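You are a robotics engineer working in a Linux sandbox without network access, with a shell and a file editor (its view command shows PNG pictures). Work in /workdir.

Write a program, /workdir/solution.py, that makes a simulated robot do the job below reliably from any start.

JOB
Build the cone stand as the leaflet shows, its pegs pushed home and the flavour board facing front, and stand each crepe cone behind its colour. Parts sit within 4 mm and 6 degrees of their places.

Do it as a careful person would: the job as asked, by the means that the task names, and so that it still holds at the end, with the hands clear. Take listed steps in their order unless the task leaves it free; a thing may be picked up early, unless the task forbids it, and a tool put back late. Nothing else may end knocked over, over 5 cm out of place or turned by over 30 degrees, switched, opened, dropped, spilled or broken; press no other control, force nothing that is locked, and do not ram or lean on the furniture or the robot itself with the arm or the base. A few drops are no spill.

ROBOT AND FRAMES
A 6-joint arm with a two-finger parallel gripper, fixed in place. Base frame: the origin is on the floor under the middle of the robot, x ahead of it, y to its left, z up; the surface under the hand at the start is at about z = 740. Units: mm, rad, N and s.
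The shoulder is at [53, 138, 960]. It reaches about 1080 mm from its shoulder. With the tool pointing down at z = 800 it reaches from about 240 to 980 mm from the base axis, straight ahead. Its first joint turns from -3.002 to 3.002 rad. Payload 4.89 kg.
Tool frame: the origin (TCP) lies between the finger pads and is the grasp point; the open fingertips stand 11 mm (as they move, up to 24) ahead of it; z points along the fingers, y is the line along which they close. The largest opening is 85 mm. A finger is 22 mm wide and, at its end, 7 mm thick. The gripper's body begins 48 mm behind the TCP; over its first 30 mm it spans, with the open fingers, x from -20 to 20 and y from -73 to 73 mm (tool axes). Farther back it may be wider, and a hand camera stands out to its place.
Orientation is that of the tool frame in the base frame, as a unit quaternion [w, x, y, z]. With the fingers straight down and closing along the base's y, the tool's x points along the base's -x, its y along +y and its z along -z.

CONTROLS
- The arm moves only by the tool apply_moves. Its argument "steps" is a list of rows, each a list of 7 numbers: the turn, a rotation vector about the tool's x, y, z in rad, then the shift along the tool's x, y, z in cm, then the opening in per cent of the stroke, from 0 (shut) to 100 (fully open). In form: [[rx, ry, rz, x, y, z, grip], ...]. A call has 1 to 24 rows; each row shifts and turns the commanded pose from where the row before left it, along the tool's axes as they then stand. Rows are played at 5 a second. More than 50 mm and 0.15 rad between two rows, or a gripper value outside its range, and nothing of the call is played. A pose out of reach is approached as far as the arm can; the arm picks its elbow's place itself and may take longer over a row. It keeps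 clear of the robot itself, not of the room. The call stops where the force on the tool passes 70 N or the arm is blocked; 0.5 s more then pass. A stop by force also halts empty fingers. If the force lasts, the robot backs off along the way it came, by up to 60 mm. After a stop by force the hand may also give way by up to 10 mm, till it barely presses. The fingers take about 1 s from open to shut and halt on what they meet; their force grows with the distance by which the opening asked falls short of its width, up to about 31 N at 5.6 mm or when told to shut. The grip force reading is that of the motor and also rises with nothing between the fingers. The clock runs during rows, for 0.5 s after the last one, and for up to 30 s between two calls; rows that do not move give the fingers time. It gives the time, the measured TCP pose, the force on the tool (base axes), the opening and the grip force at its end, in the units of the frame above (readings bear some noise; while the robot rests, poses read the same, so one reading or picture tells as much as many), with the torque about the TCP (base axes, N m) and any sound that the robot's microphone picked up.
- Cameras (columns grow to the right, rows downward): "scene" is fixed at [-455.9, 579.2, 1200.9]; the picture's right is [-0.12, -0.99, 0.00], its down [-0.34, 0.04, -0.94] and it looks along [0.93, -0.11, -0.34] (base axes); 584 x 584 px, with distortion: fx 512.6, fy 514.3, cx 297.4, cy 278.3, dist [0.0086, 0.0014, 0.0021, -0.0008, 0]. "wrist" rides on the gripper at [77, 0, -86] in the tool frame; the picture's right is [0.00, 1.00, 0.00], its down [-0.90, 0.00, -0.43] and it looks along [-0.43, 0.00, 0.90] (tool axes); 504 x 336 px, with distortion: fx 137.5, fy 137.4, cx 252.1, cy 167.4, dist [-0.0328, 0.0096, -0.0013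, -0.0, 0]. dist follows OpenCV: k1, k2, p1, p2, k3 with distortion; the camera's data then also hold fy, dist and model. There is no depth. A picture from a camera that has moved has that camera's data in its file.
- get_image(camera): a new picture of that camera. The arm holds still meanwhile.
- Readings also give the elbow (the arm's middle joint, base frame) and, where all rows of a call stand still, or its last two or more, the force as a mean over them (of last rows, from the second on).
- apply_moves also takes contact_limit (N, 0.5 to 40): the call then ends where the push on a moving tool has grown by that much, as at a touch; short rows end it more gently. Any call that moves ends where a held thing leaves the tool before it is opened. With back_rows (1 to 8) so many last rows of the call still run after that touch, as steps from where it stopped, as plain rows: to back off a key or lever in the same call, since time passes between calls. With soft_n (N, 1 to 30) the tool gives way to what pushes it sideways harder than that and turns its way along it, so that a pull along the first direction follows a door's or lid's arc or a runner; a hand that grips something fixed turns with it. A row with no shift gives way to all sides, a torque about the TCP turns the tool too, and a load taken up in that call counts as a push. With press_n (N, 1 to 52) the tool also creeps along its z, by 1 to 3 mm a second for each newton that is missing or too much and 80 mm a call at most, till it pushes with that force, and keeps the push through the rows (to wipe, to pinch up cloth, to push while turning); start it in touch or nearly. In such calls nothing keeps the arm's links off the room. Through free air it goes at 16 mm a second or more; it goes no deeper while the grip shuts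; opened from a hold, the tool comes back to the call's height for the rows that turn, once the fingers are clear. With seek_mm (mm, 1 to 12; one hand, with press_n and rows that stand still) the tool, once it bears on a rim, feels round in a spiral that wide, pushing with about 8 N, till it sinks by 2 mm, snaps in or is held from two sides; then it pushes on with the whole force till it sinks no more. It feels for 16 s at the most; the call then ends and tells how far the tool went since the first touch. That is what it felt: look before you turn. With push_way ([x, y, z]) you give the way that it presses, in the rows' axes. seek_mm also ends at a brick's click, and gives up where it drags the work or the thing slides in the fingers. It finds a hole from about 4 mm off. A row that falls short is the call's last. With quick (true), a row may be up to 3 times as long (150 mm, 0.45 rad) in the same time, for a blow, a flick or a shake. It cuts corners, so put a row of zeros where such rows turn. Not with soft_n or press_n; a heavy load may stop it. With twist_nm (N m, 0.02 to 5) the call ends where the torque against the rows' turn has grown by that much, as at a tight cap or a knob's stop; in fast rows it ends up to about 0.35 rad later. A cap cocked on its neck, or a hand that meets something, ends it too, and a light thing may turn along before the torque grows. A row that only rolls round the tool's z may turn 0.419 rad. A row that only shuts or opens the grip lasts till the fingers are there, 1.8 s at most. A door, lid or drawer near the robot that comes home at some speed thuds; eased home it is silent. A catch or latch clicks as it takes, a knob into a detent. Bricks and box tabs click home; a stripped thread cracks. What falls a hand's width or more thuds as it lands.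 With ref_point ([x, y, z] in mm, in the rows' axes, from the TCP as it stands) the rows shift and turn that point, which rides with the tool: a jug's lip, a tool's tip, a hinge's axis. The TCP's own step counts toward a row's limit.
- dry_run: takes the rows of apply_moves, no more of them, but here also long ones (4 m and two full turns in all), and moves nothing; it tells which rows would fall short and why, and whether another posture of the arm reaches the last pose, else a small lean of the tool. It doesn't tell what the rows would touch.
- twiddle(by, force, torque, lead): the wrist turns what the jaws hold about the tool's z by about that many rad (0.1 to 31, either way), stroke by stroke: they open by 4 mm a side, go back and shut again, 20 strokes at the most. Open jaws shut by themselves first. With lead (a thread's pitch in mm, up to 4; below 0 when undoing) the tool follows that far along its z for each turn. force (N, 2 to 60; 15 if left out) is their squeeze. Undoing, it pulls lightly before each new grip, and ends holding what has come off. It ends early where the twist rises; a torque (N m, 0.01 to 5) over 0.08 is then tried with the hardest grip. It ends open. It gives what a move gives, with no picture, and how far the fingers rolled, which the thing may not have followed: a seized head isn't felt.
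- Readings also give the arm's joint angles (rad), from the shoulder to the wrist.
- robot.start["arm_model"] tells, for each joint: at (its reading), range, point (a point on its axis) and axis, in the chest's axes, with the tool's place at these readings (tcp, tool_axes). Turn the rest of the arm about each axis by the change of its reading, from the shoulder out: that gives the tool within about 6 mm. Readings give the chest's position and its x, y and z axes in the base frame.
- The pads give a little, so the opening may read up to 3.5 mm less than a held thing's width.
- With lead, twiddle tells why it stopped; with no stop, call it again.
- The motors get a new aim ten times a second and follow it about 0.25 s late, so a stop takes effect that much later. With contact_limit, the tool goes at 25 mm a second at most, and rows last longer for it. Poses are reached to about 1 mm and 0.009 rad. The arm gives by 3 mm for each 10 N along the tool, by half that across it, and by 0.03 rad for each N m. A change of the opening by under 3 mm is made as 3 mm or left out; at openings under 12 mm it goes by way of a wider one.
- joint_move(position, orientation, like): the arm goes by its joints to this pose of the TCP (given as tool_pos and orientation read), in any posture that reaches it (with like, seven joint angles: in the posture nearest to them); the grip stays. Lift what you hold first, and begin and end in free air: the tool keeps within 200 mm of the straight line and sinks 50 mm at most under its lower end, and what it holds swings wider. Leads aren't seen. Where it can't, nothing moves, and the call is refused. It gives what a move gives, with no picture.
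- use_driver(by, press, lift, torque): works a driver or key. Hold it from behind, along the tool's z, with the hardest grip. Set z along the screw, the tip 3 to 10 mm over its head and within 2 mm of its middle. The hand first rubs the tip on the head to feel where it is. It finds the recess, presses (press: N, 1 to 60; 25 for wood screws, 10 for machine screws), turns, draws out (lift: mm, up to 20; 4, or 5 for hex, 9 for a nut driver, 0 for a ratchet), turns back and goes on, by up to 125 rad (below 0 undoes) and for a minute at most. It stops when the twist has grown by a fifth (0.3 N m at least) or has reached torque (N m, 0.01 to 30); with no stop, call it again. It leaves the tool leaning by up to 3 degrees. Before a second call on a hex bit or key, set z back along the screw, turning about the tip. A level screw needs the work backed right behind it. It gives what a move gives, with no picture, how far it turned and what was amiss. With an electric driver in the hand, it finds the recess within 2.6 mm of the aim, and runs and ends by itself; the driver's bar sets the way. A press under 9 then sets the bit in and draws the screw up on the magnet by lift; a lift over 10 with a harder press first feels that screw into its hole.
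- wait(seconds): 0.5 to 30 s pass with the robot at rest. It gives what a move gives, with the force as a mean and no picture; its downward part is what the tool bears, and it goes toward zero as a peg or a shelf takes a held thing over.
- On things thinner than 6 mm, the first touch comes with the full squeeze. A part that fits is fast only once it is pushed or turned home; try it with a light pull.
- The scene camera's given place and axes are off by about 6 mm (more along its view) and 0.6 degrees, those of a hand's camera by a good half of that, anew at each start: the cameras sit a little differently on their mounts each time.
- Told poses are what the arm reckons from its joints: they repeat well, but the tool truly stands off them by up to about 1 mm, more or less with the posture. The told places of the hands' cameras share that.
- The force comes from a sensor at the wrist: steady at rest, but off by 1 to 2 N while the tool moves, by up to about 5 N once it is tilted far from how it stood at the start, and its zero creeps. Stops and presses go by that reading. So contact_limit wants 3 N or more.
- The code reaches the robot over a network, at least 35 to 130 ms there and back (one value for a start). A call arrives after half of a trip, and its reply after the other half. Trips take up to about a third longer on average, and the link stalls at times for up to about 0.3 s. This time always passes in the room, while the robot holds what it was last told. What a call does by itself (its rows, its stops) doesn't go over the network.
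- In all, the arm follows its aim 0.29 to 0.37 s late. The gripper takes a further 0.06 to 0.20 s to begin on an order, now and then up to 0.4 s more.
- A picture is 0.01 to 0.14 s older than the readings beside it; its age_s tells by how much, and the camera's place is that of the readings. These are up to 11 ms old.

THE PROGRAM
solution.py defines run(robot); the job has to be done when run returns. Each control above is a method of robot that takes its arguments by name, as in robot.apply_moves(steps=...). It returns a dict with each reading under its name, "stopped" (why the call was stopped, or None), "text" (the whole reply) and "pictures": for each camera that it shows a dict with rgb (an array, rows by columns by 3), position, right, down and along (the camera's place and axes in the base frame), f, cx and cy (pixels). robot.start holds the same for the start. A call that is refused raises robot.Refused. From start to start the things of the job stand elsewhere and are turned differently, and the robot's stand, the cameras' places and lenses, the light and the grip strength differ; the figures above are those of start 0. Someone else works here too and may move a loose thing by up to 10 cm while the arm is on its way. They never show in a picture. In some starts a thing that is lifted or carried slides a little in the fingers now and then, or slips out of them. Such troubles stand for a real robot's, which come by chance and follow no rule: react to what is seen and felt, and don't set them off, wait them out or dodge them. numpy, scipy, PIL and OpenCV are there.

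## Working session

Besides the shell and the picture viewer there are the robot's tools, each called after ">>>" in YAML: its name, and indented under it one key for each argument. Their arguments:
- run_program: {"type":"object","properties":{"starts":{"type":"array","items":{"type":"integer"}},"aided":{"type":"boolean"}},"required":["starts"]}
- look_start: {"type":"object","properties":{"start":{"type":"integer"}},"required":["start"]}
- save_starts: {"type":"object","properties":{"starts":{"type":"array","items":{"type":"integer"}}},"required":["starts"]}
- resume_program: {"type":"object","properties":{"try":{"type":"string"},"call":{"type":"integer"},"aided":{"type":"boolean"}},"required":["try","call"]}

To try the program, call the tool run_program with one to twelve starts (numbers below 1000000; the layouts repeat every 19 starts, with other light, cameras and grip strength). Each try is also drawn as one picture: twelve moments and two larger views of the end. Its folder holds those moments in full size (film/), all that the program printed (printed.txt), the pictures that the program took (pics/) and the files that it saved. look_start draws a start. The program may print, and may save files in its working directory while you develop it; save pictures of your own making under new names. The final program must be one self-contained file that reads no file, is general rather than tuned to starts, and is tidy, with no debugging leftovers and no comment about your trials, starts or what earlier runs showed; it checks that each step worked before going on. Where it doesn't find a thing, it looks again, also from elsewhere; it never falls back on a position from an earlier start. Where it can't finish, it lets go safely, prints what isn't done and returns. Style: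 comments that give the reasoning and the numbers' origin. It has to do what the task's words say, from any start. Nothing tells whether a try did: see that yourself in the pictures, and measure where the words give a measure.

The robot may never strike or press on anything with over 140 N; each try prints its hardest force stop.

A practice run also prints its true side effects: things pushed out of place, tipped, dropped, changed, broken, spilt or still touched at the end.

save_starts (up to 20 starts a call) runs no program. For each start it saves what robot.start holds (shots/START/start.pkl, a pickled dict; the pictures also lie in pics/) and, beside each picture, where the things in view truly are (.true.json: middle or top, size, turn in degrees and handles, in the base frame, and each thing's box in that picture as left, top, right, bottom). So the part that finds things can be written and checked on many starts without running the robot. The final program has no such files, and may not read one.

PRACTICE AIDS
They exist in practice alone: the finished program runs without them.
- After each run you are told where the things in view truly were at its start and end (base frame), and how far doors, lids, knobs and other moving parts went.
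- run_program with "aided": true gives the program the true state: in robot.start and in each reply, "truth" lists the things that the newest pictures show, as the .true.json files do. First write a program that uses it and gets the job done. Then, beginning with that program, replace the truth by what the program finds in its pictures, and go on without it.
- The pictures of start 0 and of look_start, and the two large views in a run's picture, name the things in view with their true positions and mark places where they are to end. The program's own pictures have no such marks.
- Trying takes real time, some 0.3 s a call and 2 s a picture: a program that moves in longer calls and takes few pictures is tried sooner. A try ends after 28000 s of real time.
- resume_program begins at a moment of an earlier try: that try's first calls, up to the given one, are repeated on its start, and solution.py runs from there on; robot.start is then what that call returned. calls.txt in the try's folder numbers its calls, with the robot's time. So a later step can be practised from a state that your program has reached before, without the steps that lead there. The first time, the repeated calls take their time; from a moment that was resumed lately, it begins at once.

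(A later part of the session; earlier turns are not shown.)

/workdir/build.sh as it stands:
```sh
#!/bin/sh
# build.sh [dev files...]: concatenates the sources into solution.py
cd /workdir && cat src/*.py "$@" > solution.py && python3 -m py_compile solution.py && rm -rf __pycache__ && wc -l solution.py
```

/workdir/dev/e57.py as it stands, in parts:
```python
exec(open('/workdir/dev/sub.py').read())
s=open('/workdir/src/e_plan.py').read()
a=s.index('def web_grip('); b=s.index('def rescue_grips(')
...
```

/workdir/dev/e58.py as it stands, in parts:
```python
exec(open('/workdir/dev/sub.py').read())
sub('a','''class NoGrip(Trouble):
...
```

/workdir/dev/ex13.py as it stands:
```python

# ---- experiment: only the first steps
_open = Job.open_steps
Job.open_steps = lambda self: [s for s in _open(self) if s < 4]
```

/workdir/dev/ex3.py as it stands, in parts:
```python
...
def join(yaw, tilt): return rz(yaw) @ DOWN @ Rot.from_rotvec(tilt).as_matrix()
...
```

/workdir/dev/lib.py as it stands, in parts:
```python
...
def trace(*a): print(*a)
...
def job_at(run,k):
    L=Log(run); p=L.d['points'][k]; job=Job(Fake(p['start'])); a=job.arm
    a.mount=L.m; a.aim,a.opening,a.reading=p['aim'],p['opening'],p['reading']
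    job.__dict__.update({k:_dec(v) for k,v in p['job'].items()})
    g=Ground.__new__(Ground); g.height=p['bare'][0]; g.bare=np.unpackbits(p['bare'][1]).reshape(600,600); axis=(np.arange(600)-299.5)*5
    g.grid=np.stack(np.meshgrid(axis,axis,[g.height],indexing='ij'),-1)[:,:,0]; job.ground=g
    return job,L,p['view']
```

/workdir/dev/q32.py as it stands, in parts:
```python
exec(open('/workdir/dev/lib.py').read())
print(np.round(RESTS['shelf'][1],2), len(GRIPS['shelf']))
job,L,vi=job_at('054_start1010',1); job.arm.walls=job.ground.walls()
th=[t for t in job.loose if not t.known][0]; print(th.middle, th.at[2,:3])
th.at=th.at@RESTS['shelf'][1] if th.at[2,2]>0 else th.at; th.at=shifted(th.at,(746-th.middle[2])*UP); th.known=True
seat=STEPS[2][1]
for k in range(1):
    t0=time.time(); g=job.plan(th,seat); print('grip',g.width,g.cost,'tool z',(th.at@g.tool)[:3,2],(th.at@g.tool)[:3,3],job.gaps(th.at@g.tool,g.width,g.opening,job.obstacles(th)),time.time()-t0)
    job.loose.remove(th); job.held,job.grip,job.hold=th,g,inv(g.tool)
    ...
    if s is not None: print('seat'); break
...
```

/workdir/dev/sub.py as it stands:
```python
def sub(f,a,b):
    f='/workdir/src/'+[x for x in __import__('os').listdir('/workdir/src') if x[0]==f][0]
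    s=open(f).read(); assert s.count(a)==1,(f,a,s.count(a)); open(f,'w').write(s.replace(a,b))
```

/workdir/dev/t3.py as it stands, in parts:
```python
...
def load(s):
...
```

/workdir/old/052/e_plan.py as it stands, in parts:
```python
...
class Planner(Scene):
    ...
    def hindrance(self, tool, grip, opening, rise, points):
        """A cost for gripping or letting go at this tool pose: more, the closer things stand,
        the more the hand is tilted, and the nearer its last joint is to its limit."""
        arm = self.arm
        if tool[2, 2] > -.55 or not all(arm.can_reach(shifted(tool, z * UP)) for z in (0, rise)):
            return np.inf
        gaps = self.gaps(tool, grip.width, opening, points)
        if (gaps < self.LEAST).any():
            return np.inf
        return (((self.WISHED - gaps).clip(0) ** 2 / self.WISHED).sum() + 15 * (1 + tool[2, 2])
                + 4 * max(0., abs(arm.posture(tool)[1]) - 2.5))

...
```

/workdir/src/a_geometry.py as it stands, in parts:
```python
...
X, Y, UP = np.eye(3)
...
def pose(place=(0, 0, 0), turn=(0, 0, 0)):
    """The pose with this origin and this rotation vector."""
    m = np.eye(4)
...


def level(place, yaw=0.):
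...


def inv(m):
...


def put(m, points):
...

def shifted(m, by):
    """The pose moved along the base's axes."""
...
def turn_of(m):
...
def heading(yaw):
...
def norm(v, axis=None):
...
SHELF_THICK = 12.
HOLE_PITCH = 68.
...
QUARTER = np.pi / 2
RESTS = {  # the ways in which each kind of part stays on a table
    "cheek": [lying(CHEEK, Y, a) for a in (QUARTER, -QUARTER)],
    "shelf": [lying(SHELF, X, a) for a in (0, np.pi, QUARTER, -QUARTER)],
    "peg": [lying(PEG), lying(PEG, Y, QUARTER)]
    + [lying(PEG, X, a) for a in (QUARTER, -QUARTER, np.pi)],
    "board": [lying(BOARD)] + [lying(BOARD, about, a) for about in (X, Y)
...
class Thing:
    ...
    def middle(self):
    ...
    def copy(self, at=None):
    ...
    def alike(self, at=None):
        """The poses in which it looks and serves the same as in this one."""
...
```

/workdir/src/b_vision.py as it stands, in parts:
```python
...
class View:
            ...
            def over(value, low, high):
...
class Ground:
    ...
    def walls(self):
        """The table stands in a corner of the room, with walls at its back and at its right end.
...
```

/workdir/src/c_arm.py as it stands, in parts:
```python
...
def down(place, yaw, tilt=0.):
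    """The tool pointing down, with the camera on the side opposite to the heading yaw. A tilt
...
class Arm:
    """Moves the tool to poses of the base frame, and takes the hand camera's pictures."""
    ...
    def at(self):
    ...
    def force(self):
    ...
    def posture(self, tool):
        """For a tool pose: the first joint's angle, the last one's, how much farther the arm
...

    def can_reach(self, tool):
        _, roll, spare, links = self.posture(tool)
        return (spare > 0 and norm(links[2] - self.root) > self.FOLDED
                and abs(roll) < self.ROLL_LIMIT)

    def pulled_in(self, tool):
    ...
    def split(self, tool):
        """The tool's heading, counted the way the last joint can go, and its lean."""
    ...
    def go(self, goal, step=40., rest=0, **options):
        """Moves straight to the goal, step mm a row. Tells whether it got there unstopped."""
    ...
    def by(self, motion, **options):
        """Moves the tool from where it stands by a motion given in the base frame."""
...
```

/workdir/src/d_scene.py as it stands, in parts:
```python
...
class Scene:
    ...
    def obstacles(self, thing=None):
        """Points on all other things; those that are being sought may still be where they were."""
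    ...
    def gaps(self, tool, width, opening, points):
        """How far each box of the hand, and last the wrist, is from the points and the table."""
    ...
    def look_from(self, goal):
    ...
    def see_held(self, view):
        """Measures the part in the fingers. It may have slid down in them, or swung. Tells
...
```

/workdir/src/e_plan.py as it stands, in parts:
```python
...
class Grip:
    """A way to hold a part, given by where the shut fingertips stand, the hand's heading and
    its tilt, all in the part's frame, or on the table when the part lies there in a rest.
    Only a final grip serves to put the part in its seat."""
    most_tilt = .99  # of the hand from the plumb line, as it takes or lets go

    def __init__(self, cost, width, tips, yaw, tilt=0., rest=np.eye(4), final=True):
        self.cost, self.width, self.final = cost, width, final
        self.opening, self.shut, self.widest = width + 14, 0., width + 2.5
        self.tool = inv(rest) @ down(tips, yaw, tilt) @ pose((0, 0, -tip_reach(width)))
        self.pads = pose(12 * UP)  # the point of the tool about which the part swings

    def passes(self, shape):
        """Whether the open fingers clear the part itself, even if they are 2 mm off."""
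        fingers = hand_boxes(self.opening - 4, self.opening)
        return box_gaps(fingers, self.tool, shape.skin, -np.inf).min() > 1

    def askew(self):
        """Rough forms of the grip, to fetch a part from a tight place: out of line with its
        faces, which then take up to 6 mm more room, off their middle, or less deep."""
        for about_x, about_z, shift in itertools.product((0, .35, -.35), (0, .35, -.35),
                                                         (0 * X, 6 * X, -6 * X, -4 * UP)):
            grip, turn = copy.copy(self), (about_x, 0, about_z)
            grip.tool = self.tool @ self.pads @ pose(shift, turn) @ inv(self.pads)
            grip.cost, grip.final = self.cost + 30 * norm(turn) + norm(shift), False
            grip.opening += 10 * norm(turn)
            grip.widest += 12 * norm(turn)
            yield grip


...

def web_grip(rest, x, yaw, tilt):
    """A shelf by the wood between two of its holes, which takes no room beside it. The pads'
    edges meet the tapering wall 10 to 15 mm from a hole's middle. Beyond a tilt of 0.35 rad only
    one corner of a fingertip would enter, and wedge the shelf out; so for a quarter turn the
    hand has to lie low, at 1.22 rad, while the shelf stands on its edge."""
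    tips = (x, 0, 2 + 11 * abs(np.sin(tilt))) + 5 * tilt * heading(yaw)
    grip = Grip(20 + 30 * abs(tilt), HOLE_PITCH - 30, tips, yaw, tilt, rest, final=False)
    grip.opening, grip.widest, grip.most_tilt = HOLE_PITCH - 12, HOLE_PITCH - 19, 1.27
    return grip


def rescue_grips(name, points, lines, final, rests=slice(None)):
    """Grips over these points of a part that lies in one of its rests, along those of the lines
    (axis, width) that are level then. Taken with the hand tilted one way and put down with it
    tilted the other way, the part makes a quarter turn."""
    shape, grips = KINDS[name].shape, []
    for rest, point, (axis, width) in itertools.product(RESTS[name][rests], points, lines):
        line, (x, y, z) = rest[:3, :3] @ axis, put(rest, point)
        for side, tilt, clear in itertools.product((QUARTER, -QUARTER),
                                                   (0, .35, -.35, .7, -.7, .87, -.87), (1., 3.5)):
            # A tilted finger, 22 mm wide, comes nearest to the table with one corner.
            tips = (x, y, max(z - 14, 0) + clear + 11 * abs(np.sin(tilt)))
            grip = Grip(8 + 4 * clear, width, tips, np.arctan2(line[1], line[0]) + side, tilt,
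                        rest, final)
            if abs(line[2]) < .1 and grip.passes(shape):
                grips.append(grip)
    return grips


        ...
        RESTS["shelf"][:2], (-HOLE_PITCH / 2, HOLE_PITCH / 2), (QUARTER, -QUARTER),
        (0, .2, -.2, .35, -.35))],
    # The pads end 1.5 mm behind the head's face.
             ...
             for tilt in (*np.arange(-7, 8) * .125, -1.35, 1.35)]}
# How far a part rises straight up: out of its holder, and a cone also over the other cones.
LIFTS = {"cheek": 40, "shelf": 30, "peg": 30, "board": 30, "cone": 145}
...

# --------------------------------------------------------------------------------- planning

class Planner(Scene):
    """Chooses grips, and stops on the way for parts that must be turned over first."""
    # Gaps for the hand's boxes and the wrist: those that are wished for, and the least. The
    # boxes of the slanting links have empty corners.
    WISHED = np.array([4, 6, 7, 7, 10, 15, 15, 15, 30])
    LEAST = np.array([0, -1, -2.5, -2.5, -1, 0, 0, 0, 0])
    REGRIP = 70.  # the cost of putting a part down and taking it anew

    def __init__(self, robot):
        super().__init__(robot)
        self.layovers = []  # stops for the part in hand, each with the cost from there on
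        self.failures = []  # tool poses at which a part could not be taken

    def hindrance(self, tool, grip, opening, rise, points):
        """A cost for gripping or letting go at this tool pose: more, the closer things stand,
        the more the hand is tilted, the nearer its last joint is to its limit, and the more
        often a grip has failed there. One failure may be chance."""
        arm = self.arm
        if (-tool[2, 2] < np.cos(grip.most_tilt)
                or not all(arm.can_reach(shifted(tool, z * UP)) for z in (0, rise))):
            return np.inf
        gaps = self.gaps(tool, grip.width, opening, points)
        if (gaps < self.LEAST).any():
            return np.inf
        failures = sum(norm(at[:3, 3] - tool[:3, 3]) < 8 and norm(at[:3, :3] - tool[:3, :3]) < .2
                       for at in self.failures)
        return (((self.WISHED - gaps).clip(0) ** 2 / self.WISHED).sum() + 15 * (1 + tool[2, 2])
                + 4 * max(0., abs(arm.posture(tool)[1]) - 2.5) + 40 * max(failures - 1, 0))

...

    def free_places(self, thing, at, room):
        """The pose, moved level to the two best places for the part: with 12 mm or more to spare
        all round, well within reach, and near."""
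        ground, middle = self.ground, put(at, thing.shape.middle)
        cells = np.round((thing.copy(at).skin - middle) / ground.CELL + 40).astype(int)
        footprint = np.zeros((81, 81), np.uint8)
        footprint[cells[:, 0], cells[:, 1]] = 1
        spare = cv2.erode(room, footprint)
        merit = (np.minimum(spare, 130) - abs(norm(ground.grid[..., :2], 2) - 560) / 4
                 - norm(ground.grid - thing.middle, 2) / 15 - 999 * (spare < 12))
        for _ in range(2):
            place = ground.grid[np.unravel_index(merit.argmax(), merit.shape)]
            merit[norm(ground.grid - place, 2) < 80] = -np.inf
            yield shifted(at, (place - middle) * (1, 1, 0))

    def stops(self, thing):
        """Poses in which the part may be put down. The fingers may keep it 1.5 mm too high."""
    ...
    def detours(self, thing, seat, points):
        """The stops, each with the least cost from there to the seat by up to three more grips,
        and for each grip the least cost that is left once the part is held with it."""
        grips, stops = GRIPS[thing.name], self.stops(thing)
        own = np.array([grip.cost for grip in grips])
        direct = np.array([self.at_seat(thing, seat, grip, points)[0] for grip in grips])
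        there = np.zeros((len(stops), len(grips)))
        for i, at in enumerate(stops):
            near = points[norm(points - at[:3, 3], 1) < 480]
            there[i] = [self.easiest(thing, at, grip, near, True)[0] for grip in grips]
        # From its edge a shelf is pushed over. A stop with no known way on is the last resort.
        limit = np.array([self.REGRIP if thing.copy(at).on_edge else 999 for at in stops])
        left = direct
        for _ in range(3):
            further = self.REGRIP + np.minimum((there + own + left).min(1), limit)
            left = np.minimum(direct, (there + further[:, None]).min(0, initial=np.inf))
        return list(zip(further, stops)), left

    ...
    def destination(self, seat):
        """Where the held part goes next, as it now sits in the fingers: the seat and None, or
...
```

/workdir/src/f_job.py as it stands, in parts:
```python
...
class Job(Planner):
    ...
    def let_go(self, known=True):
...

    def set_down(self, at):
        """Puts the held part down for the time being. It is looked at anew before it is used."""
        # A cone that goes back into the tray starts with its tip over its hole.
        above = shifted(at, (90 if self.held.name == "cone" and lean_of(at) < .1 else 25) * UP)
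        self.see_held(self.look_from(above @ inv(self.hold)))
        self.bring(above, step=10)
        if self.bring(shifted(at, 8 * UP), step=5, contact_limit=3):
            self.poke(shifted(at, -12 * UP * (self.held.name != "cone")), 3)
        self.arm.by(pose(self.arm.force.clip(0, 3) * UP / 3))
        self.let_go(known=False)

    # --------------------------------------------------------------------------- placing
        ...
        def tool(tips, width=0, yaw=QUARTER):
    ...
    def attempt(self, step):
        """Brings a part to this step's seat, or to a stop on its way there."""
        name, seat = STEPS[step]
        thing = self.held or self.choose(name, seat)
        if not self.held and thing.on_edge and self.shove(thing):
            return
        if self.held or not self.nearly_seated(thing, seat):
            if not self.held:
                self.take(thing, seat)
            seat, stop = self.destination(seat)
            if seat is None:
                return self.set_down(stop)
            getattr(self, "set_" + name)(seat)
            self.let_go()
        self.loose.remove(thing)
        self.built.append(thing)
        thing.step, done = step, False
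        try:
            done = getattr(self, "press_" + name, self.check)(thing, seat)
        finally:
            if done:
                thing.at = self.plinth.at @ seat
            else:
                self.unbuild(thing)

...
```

View /workdir/runs/056_start1010/film.png

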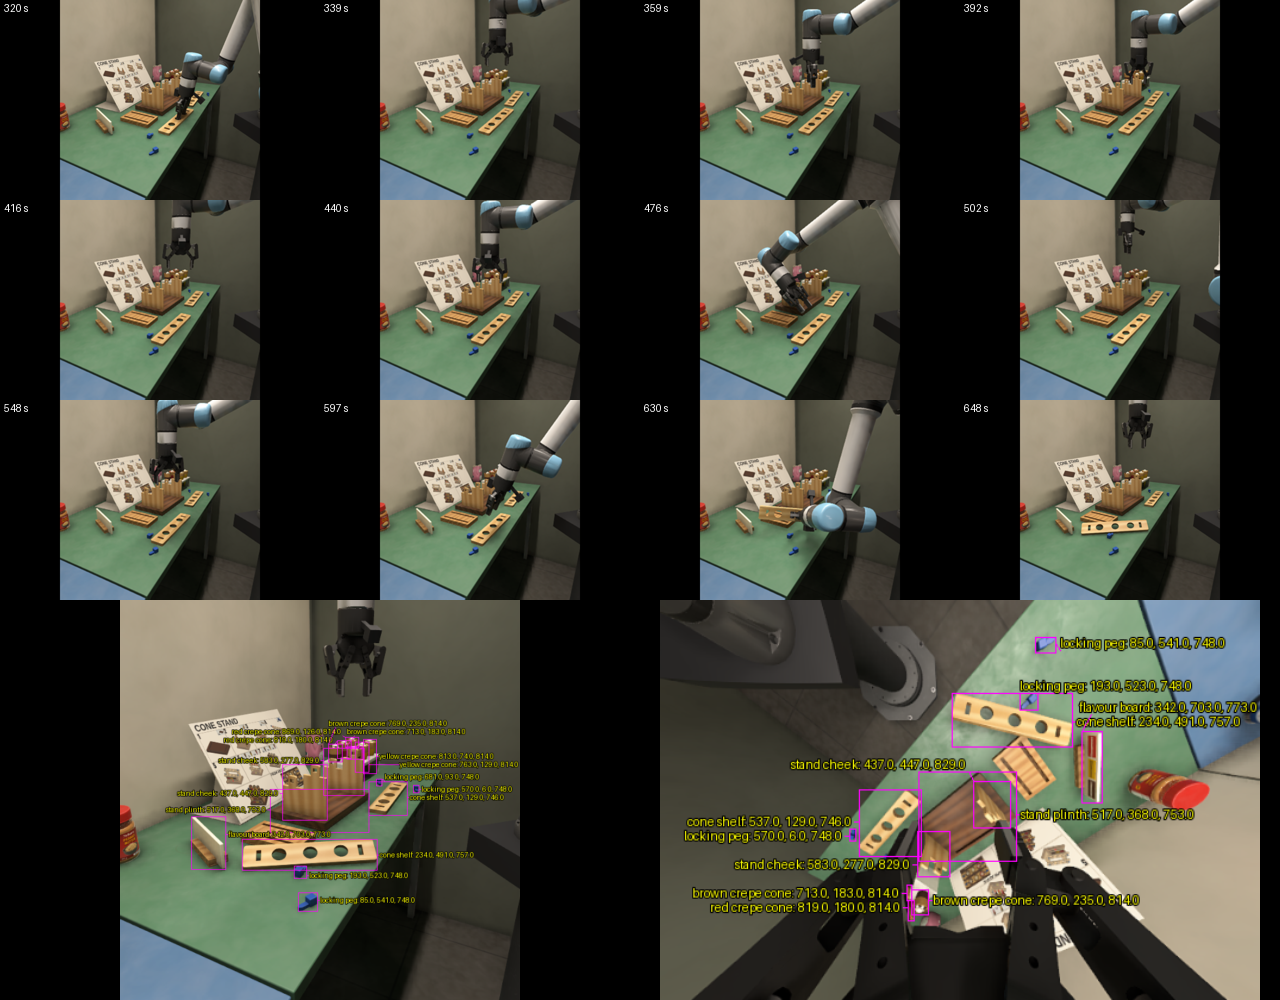

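```bash
cd /workdir && cat > dev/ex14.py <<'EOF'

def run(robot):
    arm = Arm(robot); first = True
    for r in (380, 520, 680):
        for tilt in (.95, 1.22):
            for flip in (0, 1):
                out = []
                for k in range(24):
                    yaw = .8 + k * np.pi / 12
                    goal = down(r * heading(.8) + 790 * UP, yaw, tilt) @ level(0, np.pi * flip)
                    if goal[2, 0] < 0 and tilt > 1: break
                    swing, roll, spare, links = arm.posture(goal)
                    if not arm.can_reach(goal) or links[:, 2].min() < 802: out.append('  .  '); continue
                    way = arm.way(goal, 60)
                    way = way[::max(1, len(way) // 20 + 1)] + [goal]
                    rows = [[*turn_of(c), *c[:3, 3] / 10, 60] for c in [inv(a) @ b for a, b in zip(way, way[1:])]]
                    t = robot.dry_run(steps=[[float(v) for v in row] for row in rows])['text']
                    bad = 'short' in t
                    if first or bad and k % 6 == 0: open('dry.txt', 'a').write(t + '\n\n'); first = False
                    out.append('%s%+.2f' % ('X' if bad else ' ', goal[:3, 2] @ heading(swing + QUARTER)))
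                if out: open('map.txt', 'a').write('%d %.2f %d ' % (r, tilt, flip) + ' '.join(out) + '\n')
EOF
./build.sh dev/hook.py dev/ex14.py
```

```text
2522 solution.py
```

>>> run_program:
  starts: [0]
  aided: true

```text
start 0: the program ran to its end; ended at 8 s after 159 calls; force stops 0; side effects: none; picture: runs/057_start0/film.png
truly, at the start (base frame, mm): stand plinth middle [595.0, 458.0, 753.0], turned 132.0 degrees; stand cheek middle [383.0, 641.0, 825.0], turned -38.0 degrees; stand cheek middle [427.0, 607.0, 825.0], turned -38.0 degrees; cone shelf middle [290.0, 471.0, 746.0], turned -49.0 degrees; locking peg middle [198.0, 717.0, 748.0], turned -76.0 degrees; locking peg middle [729.0, 14.0, 748.0], turned -155.0 degrees; red crepe cone middle [841.0, 290.0, 814.0], turned -45.0 degrees; yellow crepe cone middle [840.0, 184.0, 814.0], turned -45.0 degrees; brown crepe cone middle [735.0, 289.0, 814.0], turned -45.0 degrees; cone shelf middle [583.0, 216.0, 746.0], turned -30.0 degrees; locking peg middle [285.0, 656.0, 748.0], turned 143.0 degrees; locking peg middle [750.0, 83.0, 748.0], turned -59.0 degrees; red crepe cone middle [894.0, 238.0, 814.0], turned -45.0 degrees; yellow crepe cone middle [788.0, 236.0, 814.0], turned -45.0 degrees; brown crepe cone middle [789.0, 342.0, 814.0], turned -45.0 degrees; flavour board middle [342.0, 795.0, 773.0], turned 68.0 degrees
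truly, at the end (base frame, mm): stand plinth middle [595.0, 458.0, 753.0], turned 132.0 degrees; stand cheek middle [383.0, 641.0, 825.0], turned -38.0 degrees; stand cheek middle [427.0, 607.0, 825.0], turned -38.0 degrees; cone shelf middle [290.0, 471.0, 746.0], turned -49.0 degrees; locking peg middle [198.0, 717.0, 748.0], turned -76.0 degrees; locking peg middle [729.0, 14.0, 748.0], turned -155.0 degrees; red crepe cone middle [841.0, 290.0, 814.0], turned -45.0 degrees; yellow crepe cone middle [840.0, 184.0, 814.0], turned -45.0 degrees; brown crepe cone middle [735.0, 289.0, 814.0], turned -45.0 degrees; cone shelf middle [583.0, 216.0, 746.0], turned -30.0 degrees; locking peg middle [285.0, 656.0, 748.0], turned 143.0 degrees; locking peg middle [750.0, 83.0, 748.0], turned -59.0 degrees; red crepe cone middle [894.0, 238.0, 814.0], turned -45.0 degrees; yellow crepe cone middle [788.0, 236.0, 814.0], turned -45.0 degrees; brown crepe cone middle [789.0, 342.0, 814.0], turned -45.0 degrees; flavour board middle [342.0, 795.0, 773.0], turned 68.0 degrees
```

```bash
cd /workdir && cat runs/057*/map.txt; head -c 1500 runs/057*/dry.txt
```

```text
380 0.95 0   .     .     .     .     .     .    +0.57  +0.47  +0.36  +0.25   .     .     .    -0.27  -0.40  -0.52  -0.62  -0.71  -0.78  -0.81   .     .     .     .  
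380 0.95 1   .     .     .     .     .     .    +0.57  +0.47  +0.36  +0.25  +0.12  -0.01  -0.14  -0.27  -0.40  -0.52  -0.62  -0.71  -0.78  -0.81   .     .     .     .  
380 1.22 1   .     .     .     .     .    +0.71  +0.62  +0.51  +0.40  +0.27  +0.13  -0.01  -0.15  -0.30  -0.44  -0.57  -0.69  -0.80  -0.88  -0.93 X-0.93   .     .     .  
520 0.95 0   .     .     .    +0.81  +0.81  +0.76  +0.68  +0.58  +0.46  +0.33  +0.19   .     .    -0.26  -0.40  -0.53  -0.64  -0.73  -0.80  -0.81  -0.77  -0.65  -0.42  -0.10
520 0.95 1   .     .     .    +0.81  +0.81  +0.76  +0.68  +0.58  +0.46  +0.33  +0.19  +0.04  -0.11  -0.26  -0.40  -0.53  -0.64  -0.73  -0.80  -0.81  -0.77  -0.65  -0.42   .  
520 1.22 1   .     .    +0.89  +0.94  +0.92  +0.85  +0.76  +0.64  +0.51  +0.36  +0.21  +0.04  -0.12  -0.28  -0.44  -0.59  -0.72  -0.83  -0.91 X-0.94 X-0.91   .     .     .  
680 0.95 0  +0.17  +0.45  +0.65  +0.77  +0.81  +0.80  +0.74  +0.64  +0.52  +0.38  +0.23   .     .    -0.25  -0.40  -0.54  -0.66  -0.75  -0.80  -0.81  -0.76  -0.63  -0.42  -0.14
680 0.95 1  +0.17  +0.45  +0.65  +0.77  +0.81  +0.80  +0.74  +0.64  +0.52  +0.38  +0.23  +0.07  -0.09  -0.25  -0.40  -0.54  -0.66  -0.75  -0.80  -0.81  -0.76  -0.63  -0.42   .  
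680 1.22 1   .     .     .    +0.91  +0.94  +0.91  +0.83  +0.72  +0.58  +0.43  +0.26   .     .     .    -0.45  -0.60  -0.74  -0.85  -0.92 X-0.94 X-0.89   .     .     .  
every row is in reach
```

```bash
cd /workdir && cat > dev/e59.py <<'EOF'
exec(open('/workdir/dev/sub.py').read())
sub('c','''        _, roll, spare, links = self.posture(tool)
        return (spare > 0 and norm(links[2] - self.root) > self.FOLDED
                and abs(roll) < self.ROLL_LIMIT)
''','''        swing, roll, spare, links = self.posture(tool)
        return (spare > 0 and norm(links[2] - self.root) > self.FOLDED
                and abs(roll) < self.ROLL_LIMIT and -tool[:3, 2] @ heading(swing + QUARTER) < .85)
''')
sub('c','''    def can_reach(self, tool):
''','''    def can_reach(self, tool):
        """Also keeps the hand from pointing across the forearm's end, where it would touch it."""
''')
sub('f','''        self.see_held(self.look_from(above @ inv(self.hold)))
''','''        self.failures.append(at @ inv(self.hold))  # till it has worked
        self.see_held(self.look_from(above @ inv(self.hold)))
''')
sub('f','''        self.arm.by(pose(self.arm.force.clip(0, 3) * UP / 3))
''','''        self.arm.by(pose(self.arm.force.clip(0, 3) * UP / 3))
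        self.failures.pop()
''')
sub('e','# tool poses at which a part could not be taken','# tool poses at which a part could not be taken or put down')
sub('e','often a grip has failed there.','often it has failed there.')
EOF
python3 dev/e59.py; ./build.sh dev/hook.py dev/state.py dev/ex13.py
```

```text
2510 solution.py
```

>>> resume_program:
  try: "055_start1010"
  call: 207
  aided: true

```text
start 1010: the program ran to its end; ended at 1856 s after 456 calls; force stops 0; side effects: none; picture: runs/058_start1010/film.png
truly, at the start (base frame, mm): stand plinth middle [517.0, 368.0, 753.0], turned 131.0 degrees; stand cheek middle [333.0, 558.0, 825.0], turned -47.0 degrees; stand cheek middle [371.0, 517.0, 825.0], turned -47.0 degrees; cone shelf middle [307.0, 361.0, 746.0], turned -43.0 degrees; locking peg middle [85.0, 541.0, 748.0], turned -69.0 degrees; locking peg middle [570.0, 6.0, 748.0], turned -23.0 degrees; red crepe cone middle [819.0, 180.0, 814.0], turned -48.0 degrees; yellow crepe cone middle [813.0, 74.0, 814.0], turned -48.0 degrees; brown crepe cone middle [713.0, 183.0, 814.0], turned -48.0 degrees; cone shelf middle [537.0, 129.0, 746.0], turned -43.0 degrees; locking peg middle [193.0, 523.0, 748.0], turned 135.0 degrees; locking peg middle [681.0, 93.0, 748.0], turned -17.0 degrees; red crepe cone middle [869.0, 126.0, 814.0], turned -48.0 degrees; yellow crepe cone middle [763.0, 129.0, 814.0], turned -48.0 degrees; brown crepe cone middle [769.0, 235.0, 814.0], turned -48.0 degrees; flavour board middle [342.0, 703.0, 773.0], turned 19.0 degrees
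truly, at the end (base frame, mm): stand plinth middle [517.0, 368.0, 753.0], turned 131.0 degrees; stand cheek middle [583.0, 277.0, 829.0], turned 131.0 degrees; stand cheek middle [437.0, 447.0, 829.0], turned 131.0 degrees; cone shelf middle [93.0, 719.0, 746.0], turned -124.0 degrees; locking peg middle [85.0, 541.0, 748.0], turned -69.0 degrees; locking peg middle [570.0, 6.0, 748.0], turned -23.0 degrees; red crepe cone middle [819.0, 180.0, 814.0], turned -48.0 degrees; yellow crepe cone middle [813.0, 74.0, 814.0], turned -48.0 degrees; brown crepe cone middle [713.0, 183.0, 814.0], turned -48.0 degrees; cone shelf middle [537.0, 129.0, 746.0], turned -43.0 degrees; locking peg middle [197.0, 529.0, 748.0], turned 130.0 degrees; locking peg middle [681.0, 93.0, 748.0], turned -17.0 degrees; red crepe cone middle [869.0, 126.0, 814.0], turned -48.0 degrees; yellow crepe cone middle [763.0, 129.0, 814.0], turned -48.0 degrees; brown crepe cone middle [769.0, 235.0, 814.0], turned -48.0 degrees; flavour board middle [342.0, 703.0, 773.0], turned 19.0 degrees
Setback: the part slipped out of the fingers.
Setback: the part slipped out of the fingers.
Setback: the part slipped out of the fingers.
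Setback: the part slipped out of the fingers.
Setback: the part slipped out of the fingers.
Setback: the part slipped out of the fingers.
Setback: the part slipped out of the fingers.
Stopped early: the shelf could not be put in its place.
Not in place: shelf, shelf.
built 2 cpu 506 seen 15 worst shelf 275.5 cheek 1.5 board 367.8 peg 293.8 cone 351.4 tilt 0 bbbbbb DROPPED shelf the part slipped out of the fingers [210.0 438.0 800.8]|DROPPED shelf the part slipped out of the fingers [84.1 684.2 820.9]|DROPPED shelf the part slipped out of the fingers [60.3 712.6 795.5]|DROPPED shelf the part slipped out of the fingers [54.1 722.5 797.8]|DROPPED shelf the part slipped out of the fingers [109.4 763.4 884.3]|DROPPED shelf the part slipped out of the fingers [73.4 698.8 794.8]|DROPPED shelf the part slipped out of the fingers [85.1 681.6 823.3]|STOPPED Traceba
```

```bash
cd /workdir && tail -n +9 runs/058_start1010/trace.txt | head -c 4500 | cut -c1-300
```

```text
plan shelf 202.56 30.50 [-0.3 0.0 -0.9] 64
#8 spot shelf 1.00 [0.090 0.258 0.000]
face 3298.64 -1.00
#9 spot shelf 0.98 [0.063 0.328 0.000]
face 1185.25 -1.00
gripped 42.50 19.90 [0.0 0.2 2.7]
lifted 42.50 [-0.4 -0.4 -1.1]
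#10 held 0.95 [0.323 -0.089 -0.370] [0.001 0.004 -0.003] [0.4 -0.1 1.2]
stopped stopped in row 1: the held thing left the tool; the commanded pose is now the measured one
DROPPED shelf the part slipped out of the fingers [210.0 438.0 800.8]
#11 #12 #13 #14 stand 0.93 [-1.4 1.8 -0.8] -0.001
sits 0.93 0.93 [-0.298 -0.056 -0.110] 0.005
sits 0.93 0.93 [0.125 -0.089 -0.400] 0.001
== point 1 shelf call 248 t 632.90
searching shelf [228.2 408.9 746.7]
#15 #16 #17 #18 stand 0.90 [1.1 -1.8 -0.4] 0.000
locate shelf [100.4 89.6 238.1 420.0 746.0 0.0 0.0 -1.0] [100.4 89.6 238.1 420.0 746.0 0.0 0.0 -1.0] [96.5 89.5 237.9 419.9 746.0 -0.0 -0.0 -1.0]
#19 #20 #21 #22 stand 0.91 [0.229 0.311 0.148] -0.002
locate shelf [102.3 90.0 238.3 420.3 746.0 0.0 0.0 -1.0] [102.3 90.0 238.3 420.3 746.0 0.0 0.0 -1.0] [98.3 90.0 238.3 420.3 746.0 -0.0 -0.0 -1.0]
face 10988.93 -1.00
found [238.3 420.3 746.0] [0.0 0.0 -1.0] truth (238.00 420.00 746.00) 180
plan shelf 201.61 30.50 [-0.3 0.0 -0.9] 64
#23 spot shelf 0.98 [-0.051 -0.355 0.000]
face 4172.12 -1.00
#24 spot shelf 0.95 [0.231 0.227 0.000]
face 1242.21 -1.00
gripped 42.80 20.10 [0.3 1.2 1.5]
lifted 42.80 [0.4 0.9 0.3]
#25 held 0.98 [-0.345 -0.091 0.132] [0.002 -0.004 -0.006] [-0.278 -0.091 -0.035]
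#26 held 0.98 [-0.091 0.041 0.017] [0.000 0.002 -0.000] [-0.370 -0.050 -0.017]
poke False 4.40 [0.4 -0.8 -0.9] [0.070 0.060 -0.060]
== point 2 shelf call 286 t 758.10
searching shelf [121.9 693.8 782.0]
#27 #28 #29 #30 locate shelf [101.0 90.4 109.7 705.2 746.0 0.0 0.0 -1.0] [101.0 90.4 109.7 705.2 746.0 0.0 0.0 -1.0] [101.0 90.3 109.8 705.1 746.0 0.0 0.0 -1.0]
#31 #32 #33 #34 locate shelf [101.9 91.8 109.8 705.5 746.0 0.0 0.0 -1.0] [101.9 91.8 109.8 705.5 746.0 0.0 0.0 -1.0] [98.2 91.8 109.8 705.4 745.6 0.0 -0.0 -1.0]
face 11513.63 -1.00
found [109.8 705.5 746.0] [0.0 0.0 -1.0] truth (109.00 705.00 746.00) 180
plan shelf 201.61 30.50 [-0.3 0.0 -0.9] 64
#35 spot shelf 0.99 [-0.214 0.275 0.000]
face 3679.61 -1.00
#36 spot shelf 0.95 [-0.077 0.268 0.000]
face 1244.19 -1.00
gripped 42.50 20.10 [-0.7 -0.3 4.9]
lifted 42.50 [-1.0 0.0 0.0]
#37 held 0.98 [0.080 -0.091 0.085] [0.002 0.002 -0.006] [0.2 -0.1 1.1]
stopped stopped in row 3: the held thing left the tool; the commanded pose is now the measured one
DROPPED shelf the part slipped out of the fingers [84.1 684.2 820.9]
#38 #39 #40 #41 stand 0.94 [-1.3 1.5 0.3] 0.002
sits 0.92 0.92 [-0.091 0.014 -0.176] 0.002
sits 0.92 0.92 [-0.041 -0.133 -0.158] 0.004
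== point 3 shelf call 327 t 864.70
searching shelf [110.6 705.2 753.3]
#42 #43 #44 #45 locate shelf [100.6 82.6 91.2 728.0 746.0 0.0 0.0 -1.0] [96.4 82.7 91.2 728.1 745.6 0.0 0.0 -1.0] [93.7 81.2 91.2 728.0 746.0 0.0 0.0 1.0]
#46 #47 #48 #49 locate shelf [100.7 85.2 91.3 728.2 746.0 0.0 0.0 -1.0] [100.7 85.2 91.3 728.2 746.0 0.0 0.0 -1.0] [96.8 85.2 91.3 728.2 745.9 0.0 0.0 -1.0]
face 11570.86 -1.00
found [91.3 728.2 746.0] [0.0 0.0 -1.0] truth (91.00 728.00 746.00) 180
plan shelf 240.81 30.50 [-0.3 0.0 -0.9] 64
#50 spot shelf 0.98 [-0.218 0.289 0.000]
face 3714.76 -1.00
#51 spot shelf 0.96 [-0.015 -0.051 0.000]
face 1345.64 -1.00
gripped 42.50 20.40 [-0.8 0.0 4.8]
stopped stopped in row 4: the held thing left the tool; the commanded pose is now the measured one
DROPPED shelf the part slipped out of the fingers [60.3 712.6 795.5]
#52 #53 #54 #55 stand 0.93 [-0.003 -0.165 -0.112] -0.001
sits 0.92 0.92 [-0.135 0.052 -0.235] 0.005
sits 0.90 0.90 [0.132 -0.063 -0.283] 0.002
== point 4 shelf call 365 t 967.00
searching shelf [91.1 728.5 746.4]
#56 #57 #58 #59 locate shelf [100.0 76.4 85.3 737.5 746.0 0.0 0.0 -1.0] [100.0 76.3 85.4 737.4 746.0 0.0 0.0 -1.0] [95.9 76.5 85.3 737.6 746.1 -0.0 0.0 -1.0]
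#60 #61 #62 #63 locate shelf [100.8 79.1 85.6 737.5 746.0 0.0 0.0 -1.0] [100.8 79.0 85.6 737.4 746.0 0.0 0.0 -1.0] [96.8 79.2 85.6 737.5 745.6 0.0 0.0 -1.0]
face 10958.14 -1.00
found [85.6 737.5 746.0] [0.0 0.0 -1.0] truth (85.00 737.00 746.00) 180
plan shelf 241.00 30.50 [-0.3 0.0 -0.9] 64
#64 spot shelf 0.97 [-0.6 0.2 0.0]
face 3460.27 -1.00
#65 spot shelf 0.99 [0.392 -0.213 0.000]
face 1204.72 -1.00
gripped 42.50 20.20 [-0.8 -0.5 4.1]
stopped stopped in row 4: the held thing left the tool; the commanded pose is now the measured one
DROPPED shelf the part slipped out of the fingers [54.1 722.
```

```bash
cd /workdir && grep -E "^(gripped|lifted|stopped|DROPPED|poke|found|plan|== point|shove)|held" runs/058_start1010/trace.txt | cut -c1-170 | tail -n 62
```

```text
DROPPED shelf the part slipped out of the fingers [60.3 712.6 795.5]
== point 4 shelf call 365 t 967.00
found [85.6 737.5 746.0] [0.0 0.0 -1.0] truth (85.00 737.00 746.00) 180
plan shelf 241.00 30.50 [-0.3 0.0 -0.9] 64
gripped 42.50 20.20 [-0.8 -0.5 4.1]
stopped stopped in row 4: the held thing left the tool; the commanded pose is now the measured one
DROPPED shelf the part slipped out of the fingers [54.1 722.5 797.8]
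== point 5 shelf call 403 t 1078.10
found [77.0 750.3 746.0] [0.0 0.0 -1.0] truth (76.00 750.00 746.00) 180
plan shelf 241.03 30.50 [-0.3 0.0 -0.9] 64
gripped 42.50 21.00 [0.3 0.5 3.2]
lifted 42.50 [-0.2 0.4 -0.8]
#80 held 0.97 [-0.036 -0.101 0.099] [0.001 0.001 -0.005] [0.4 -0.1 1.2]
stopped stopped in row 4: the held thing left the tool; the commanded pose is now the measured one
DROPPED shelf the part slipped out of the fingers [109.4 763.4 884.3]
== point 6 shelf call 441 t 1184.40
found [103.3 710.0 746.0] [0.0 0.0 -1.0] truth (103.00 710.00 746.00) 180
plan shelf 280.88 30.50 [-0.3 0.0 -0.9] 64
gripped 42.80 20.30 [-1.1 -0.1 1.2]
lifted 42.80 [-1.0 -0.2 -0.2]
#95 held 0.98 [-0.152 -0.110 0.264] [0.002 -0.008 -0.006] [-0.273 -0.109 0.268]
#96 held 0.98 [0.005 0.045 0.123] [0.000 0.009 0.000] [-0.265 -0.064 0.394]
poke False 1.70 [0.0 -0.8 -0.3] [0.040 0.040 -0.020]
== point 7 shelf call 479 t 1300.50
found [104.4 714.8 746.0] [0.0 0.0 -1.0] truth (104.00 715.00 746.00) 180
plan shelf 280.88 30.50 [-0.3 0.0 -0.9] 64
gripped 42.80 20.80 [-0.6 -0.2 3.8]
stopped stopped in row 4: the held thing left the tool; the commanded pose is now the measured one
DROPPED shelf the part slipped out of the fingers [73.4 698.8 794.8]
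== point 8 shelf call 517 t 1415.10
found [101.3 719.6 746.0] [0.0 0.0 -1.0] truth (101.00 720.00 746.00) 180
plan shelf 281.02 30.50 [-0.3 0.0 -0.9] 64
gripped 42.80 19.90 [-0.6 -0.1 1.4]
lifted 42.80 [-1.1 0.2 -0.3]
#121 held 0.98 [-0.065 -0.003 0.047] [-0.000 -0.008 -0.004] [-0.218 -0.002 0.261]
#122 held 0.98 [-0.010 0.082 0.147] [0.000 0.007 0.000] [-0.226 0.080 0.409]
poke False 3.30 [0.200 -0.500 -0.400] [0.030 0.040 -0.020]
== point 9 shelf call 555 t 1528.80
found [107.6 710.5 746.0] [0.0 0.0 -1.0] truth (107.00 711.00 746.00) 180
plan shelf 281.02 30.50 [-0.3 0.0 -0.9] 64
gripped 42.80 20.80 [-1.5 0.2 1.5]
lifted 42.80 [-0.9 0.4 -0.2]
#133 held 0.99 [-0.011 -0.053 0.089] [0.001 -0.008 -0.005] [-0.276 -0.051 -0.056]
#134 held 0.99 [-0.000 0.048 0.099] [0.000 0.007 0.000] [-0.277 -0.003 0.045]
poke False 0.30 [0.1 -0.4 -0.6] [0.050 0.020 -0.060]
== point 10 shelf call 593 t 1639.10
found [104.2 711.9 746.0] [0.0 0.0 -1.0] truth (104.00 712.00 746.00) 180
plan shelf 281.02 30.50 [-0.3 -0.0 -0.9] 64
gripped 42.80 20.60 [-1.5 -0.2 2.8]
lifted 42.80 [-0.8 0.3 -0.2]
#145 held 0.99 [-0.203 -0.214 0.343] [0.004 -0.006 -0.007] [-0.295 -0.214 0.327]
#146 held 0.98 [-0.059 0.048 0.146] [0.000 0.005 -0.000] [-0.352 -0.166 0.474]
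poke False 3.90 [0.1 -0.4 -0.6] [0.040 0.030 -0.010]
== point 11 shelf call 631 t 1752.10
found [112.9 701.5 746.0] [0.0 0.0 -1.0] truth (112.00 702.00 746.00) 180
plan shelf 281.02 30.50 [-0.3 0.0 -0.9] 64
gripped 42.80 20.70 [-0.6 -0.3 1.6]
lifted 42.80 [-0.9 0.2 0.1]
#157 held 0.98 [-0.334 -0.152 0.284] [0.003 -0.007 -0.007] [-0.324 -0.151 0.055]
stopped stopped in row 2: the held thing left the tool; the commanded pose is now the measured one
DROPPED shelf the part slipped out of the fingers [85.1 681.6 823.3]
== point 12 end call 663 t 1855.60
```

```bash
cd /workdir && grep -l "plan shelf" runs/0[45]*/trace.txt | while read f; do grep -A12 "plan shelf" $f | grep -E "^gripped (3[5-9]|4)" -A3 | tr '\n' ' ' | cut -c1-260 | sed "s|^|$f: |"; done | grep gripped | head -20
```

```text
runs/053_start1010/trace.txt: gripped 42.80 20.20 [-0.200 0.200 -0.100] TROUBLE shelf the fingers missed the shelf [634.3 424.5 780.6] == point 4 shelf call 132 t 298.60 searching shelf [607.9 446.6 759.8] -- gripped 42.80 20.70 [-0.300 0.200 -0.200] TROUBLE shelf the fingers missed the sh
runs/054_start1010/trace.txt: gripped 42.80 20.50 [-0.500 0.100 0.200] lifted 42.80 [-0.7 -0.2 -1.5] #10 held 0.86 [1.0 0.8 0.1] [-0.004 -0.040 -0.001] [0.9 0.8 0.8] #11 held 0.91 [0.4 -0.7 0.4] [0.004 -0.053 -0.003] [1.2 0.1 1.2] 
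runs/055_start1010/trace.txt: gripped 39.70 20.00 [-0.9 -1.5 -0.4] stopped stopped in row 4: the held thing left the tool; the commanded pose is now the measured one DROPPED shelf the part slipped out of the fingers [210.8 438.5 796.0] #20 #21 #22 #23 stand 0.94 [-1.2 1.7 -0.3] -0.000 -- g
runs/056_start1010/trace.txt: gripped 42.80 20.30 [0.0 0.6 1.8] lifted 42.80 [0.7 1.1 0.5] #10 held 0.96 [-0.233 -0.244 0.341] [0.002 -0.008 -0.005] [-0.5 -0.2 0.2] short [-0.3 3.1 0.4] [0.007 -0.070 0.181] (np.float64(1.4555547963056092), np.float64(-1.7068383898203177), np.float64(433.54
runs/058_start1010/trace.txt: gripped 42.50 19.90 [0.0 0.2 2.7] lifted 42.50 [-0.4 -0.4 -1.1] #10 held 0.95 [0.323 -0.089 -0.370] [0.001 0.004 -0.003] [0.4 -0.1 1.2] stopped stopped in row 1: the held thing left the tool; the commanded pose is now the measured one -- gripped 42.80 20.10 [0
```

```bash
cd /workdir && cat > dev/e60.py <<'EOF'
exec(open('/workdir/dev/sub.py').read())
s=open('/workdir/src/e_plan.py').read()
a=s.index('def web_grip('); b=s.index('def rescue_grips(')
sub('e',s[a:b],'''def web_grip(rest, x, yaw, tilt):
    """A shelf by the wood between two of its holes, which takes no room beside it. The pads'
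    edges meet the tapering wall 10 to 15 mm from a hole's middle. A finger that is tilted by
    much would enter with one corner only, and wedge the shelf out."""
    tips = (x, 0, 2 + 11 * abs(np.sin(tilt))) + 5 * tilt * heading(yaw)
    grip = Grip(20 + 30 * abs(tilt), HOLE_PITCH - 30, tips, yaw, tilt, rest, final=False)
    grip.opening, grip.widest = HOLE_PITCH - 13, HOLE_PITCH - 19
    return grip


''')
sub('e','(0, .2, -.2, .35, -.35))],','(0, .2, -.2))],')
sub('e','''    most_tilt = .99  # of the hand from the plumb line, as it takes or lets go
''','')
sub('e','''        if (-tool[2, 2] < np.cos(grip.most_tilt)
                or not all(arm.can_reach(shifted(tool, z * UP)) for z in (0, rise))):
''','''        if tool[2, 2] > -.55 or not all(arm.can_reach(shifted(tool, z * UP)) for z in (0, rise)):
''')
sub('c','''        """Also keeps the hand from pointing across the forearm's end, where it would touch it."""
        swing, roll, spare, links = self.posture(tool)
        return (spare > 0 and norm(links[2] - self.root) > self.FOLDED
                and abs(roll) < self.ROLL_LIMIT and -tool[:3, 2] @ heading(swing + QUARTER) < .85)
''','''        _, roll, spare, links = self.posture(tool)
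        return (spare > 0 and norm(links[2] - self.root) > self.FOLDED
                and abs(roll) < self.ROLL_LIMIT)
''')
sub('e','''# How far a part rises straight up''','''# For a shelf that lies upside down: across one end, with the hand leaning far outward.
END_GRIP = Grip(0, 56, (120, 0, 10.5), 0, -.95, RESTS["shelf"][1], final=False)
# How far a part rises straight up''')
sub('e','''# --------------------------------------------------------------------------------- planning
''','''# --------------------------------------------------------------------------------- planning

def tumbling(shelf):
    """The tool's poses that turn a shelf end over end, over the place where it lies. Tilting
    from one side to the other, the hand swings it 1.9 rad, past the plumb line. Then its far end
    stands on the table, and it turns in the pads as the hand comes down in an arc about that."""
    table = shelf @ inv(RESTS["shelf"][1])
    pivot = put(inv(shelf @ END_GRIP.tool) @ table, (129, 0, 8.5))  # amid what the pads touch
    for angle in np.linspace(0, np.pi, 16):
        x = min(129 - 38 * angle, 145 + 274 * np.cos(angle))
        z = 274 * np.sin(angle) + np.interp(angle, (0, .2, 1.7, 1.9), (8.5, 30, 30, 6))
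        tilt = np.interp(angle, (0, 1.9, np.pi), (-.95, .95, 0))
        yield table @ down((x, 0, z), 0, tilt) @ pose(-pivot)

''')
sub('e','''    def free_places(self''','''    def turning_over(self, thing, at, points):
        """The cost of turning over a shelf that lies upside down on the table at this pose, and
        the pose that has its better end at the end grip."""
        if thing.name != "shelf" or at[2, 2] > -.99 or at[2, 3] > self.table + SHELF_THICK + 5:
            return np.inf, at
        return min([(max(self.hindrance(tool, END_GRIP, END_GRIP.opening, 0, points)
                         for tool in tumbling(m)), m) for m in thing.alike(at)], key=lambda b: b[0])

    def free_places(self''')
sub('e','''        # From its edge a shelf is pushed over. A stop with no known way on is the last resort.
        limit = np.array([self.REGRIP if thing.copy(at).on_edge else 999 for at in stops])
''','''        # A stop from which no way on is known is the last resort.
        limit = [min(self.REGRIP + self.turning_over(thing, at, points)[0], 999) for at in stops]
''')
sub('e','''        self.layovers = []

        def cheapest''','''        self.layovers = []
        cost, thing.at = self.turning_over(thing, thing.at, points)
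        if cost < np.inf:
            trace("plan tumble", cost)
            return END_GRIP

        def cheapest''')
sub('f','''    def set_down(self, at):
''','''    def turn_over(self):
        """Turns the shelf that has just been lifted by its end. That takes 1 or 2 N."""
        shelf = shifted(self.arm.aim, -LIFTS["shelf"] * UP) @ inv(END_GRIP.tool)
        for tool in list(tumbling(shelf))[1:]:
            free = self.arm.go(tool, step=10, contact_limit=10)
            trace("tumble", free, self.arm.at[2, 3], self.arm.width, self.arm.force, self.arm.torque)
            if not free:
                break
        self.hold = inv(self.arm.at) @ shelf @ pose(SHELF_THICK * UP, np.pi * Y)
        self.let_go(known=False)

    def set_down(self, at):
''')
sub('f','''            seat, stop = self.destination(seat)
''','''            if self.grip is END_GRIP:
                return self.turn_over()
            seat, stop = self.destination(seat)
''')
EOF
python3 dev/e60.py && cat > dev/q34.py <<'EOF'
# how often can a flipped shelf be turned over where it lies, or at some stop
exec(open('/workdir/dev/lib.py').read())
seen=set()
for d in sorted(glob.glob('/workdir/runs/05[1]*/log.pkl')+glob.glob('/workdir/runs/048*/log.pkl')):
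    run=d.split('/')[-2]; n=int(run.split('start')[1])%19
    if n in seen: continue
    P=pickle.load(open(d,'rb'))['points']; k=[i for i,p in enumerate(P) if p['tag']=='shelf']
    if not k: continue
    seen.add(n)
    job,L,vi=job_at(run,k[0]); job.arm.walls=job.ground.walls()
    out=[]
    for th in [t for t in job.loose if t.name=='shelf']:
        points=job.obstacles(th)
        out.append((round(job.turning_over(th,th.at@RESTS['shelf'][1],points)[0],1),sum(job.turning_over(th,at,points)[0]<99 for at in job.stops(th))))
    print(n,*out,flush=True)
EOF
time python3 dev/q34.py; python3 dev/q32.py; ./build.sh dev/hook.py dev/state.py dev/ex13.py
```

```text
15 (inf, np.int64(2)) (inf, np.int64(4))
16 (inf, np.int64(4)) (inf, np.int64(6))
17 (inf, np.int64(6)) (inf, np.int64(6))
18 (inf, np.int64(4)) (inf, np.int64(4))
0 (inf, np.int64(4)) (inf, np.int64(4))
1 (inf, np.int64(7)) (inf, np.int64(8))
2 (inf, np.int64(6)) (inf, np.int64(6))
3 (inf, np.int64(8)) (inf, np.int64(5))
4 (inf, np.int64(4)) (inf, np.int64(6))
5 (inf, np.int64(6)) (inf, np.int64(4))
6 (inf, np.int64(2)) (inf, np.int64(2))
7 (inf, np.int64(6)) (inf, np.int64(8))
8 (inf, np.int64(6)) (inf, np.int64(6))
9 (inf, np.int64(4)) (inf, np.int64(2))
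10 (inf, np.int64(6)) (inf, np.int64(6))
11 (inf, np.int64(4)) (inf, np.int64(4))
12 (inf, np.int64(6)) (inf, np.int64(4))
13 (inf, np.int64(8)) (inf, np.int64(6))
14 (inf, np.int64(6)) (inf, np.int64(4))
[[ 1.    0.    0.    0.  ]
 [ 0.   -1.   -0.    0.05]
 [ 0.    0.   -1.   12.  ]
 [ 0.    0.    0.    1.  ]] 104
[287.5  357.66 746.5 ] [-0. -0.  1.]
plan shelf 148.55362390370772 0.0 [ 0. -0. -1.] 64
grip 56 0.0 tool z [-0. -0. -1.] [287.52 357.65 761.5 ] [ 1.31  7.29 27.18 29.51 28.85 60.62 80.62 99.   95.26] 12.762408971786499
stop [212.5  397.5  747.51] [-0. -0. -1.] [ 0. -0. -1.] [  3.     9.    41.    57.7   68.47  99.    99.    99.   149.56]
2546 solution.py
real	1m50.831s
user	1m46.987s
sys	0m3.010s
```

```bash
cd /workdir && cat > dev/q35.py <<'EOF'
exec(open('/workdir/dev/lib.py').read())
for run in ('051_start310','051_start313'):
    P=pickle.load(open(f'/workdir/runs/{run}/log.pkl','rb'))['points']; k=[i for i,p in enumerate(P) if p['tag']=='shelf']
    job,L,vi=job_at(run,k[0]); job.arm.walls=job.ground.walls()
    for th in [t for t in job.loose if t.name=='shelf']:
        points=job.obstacles(th)
        for m in th.alike(th.at@RESTS['shelf'][1]):
            print(run,th.middle,[ (i,job.arm.can_reach(t),int(np.argmin(job.gaps(t,56,70,points)-job.LEAST)),int(job.gaps(t,56,70,points).min())) for i,t in enumerate(tumbling(m)) if job.hindrance(t,END_GRIP,70,0,points)==np.inf])
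print(next(tumbling(m))-m@END_GRIP.tool)
EOF
python3 dev/q35.py
```

```text
051_start310 [210.4  417.93 745.88] [(15, np.True_, 0, 0)]
051_start310 [210.4  417.93 745.88] [(15, np.True_, 0, 0)]
051_start310 [448.18 186.82 745.88] [(15, np.True_, 0, 0)]
051_start310 [448.18 186.82 745.88] [(15, np.True_, 0, 0)]
051_start313 [224.84 481.46 746.19] [(15, np.True_, 0, 0)]
051_start313 [224.84 481.46 746.19] [(15, np.True_, 0, 0)]
051_start313 [452.93 269.1  746.19] [(15, np.True_, 0, 0)]
051_start313 [452.93 269.1  746.19] [(15, np.True_, 0, 0)]
[[-0.  0.  0. -0.]
 [ 0.  0.  0.  0.]
 [ 0.  0.  0.  0.]
 [ 0.  0.  0.  0.]]
```

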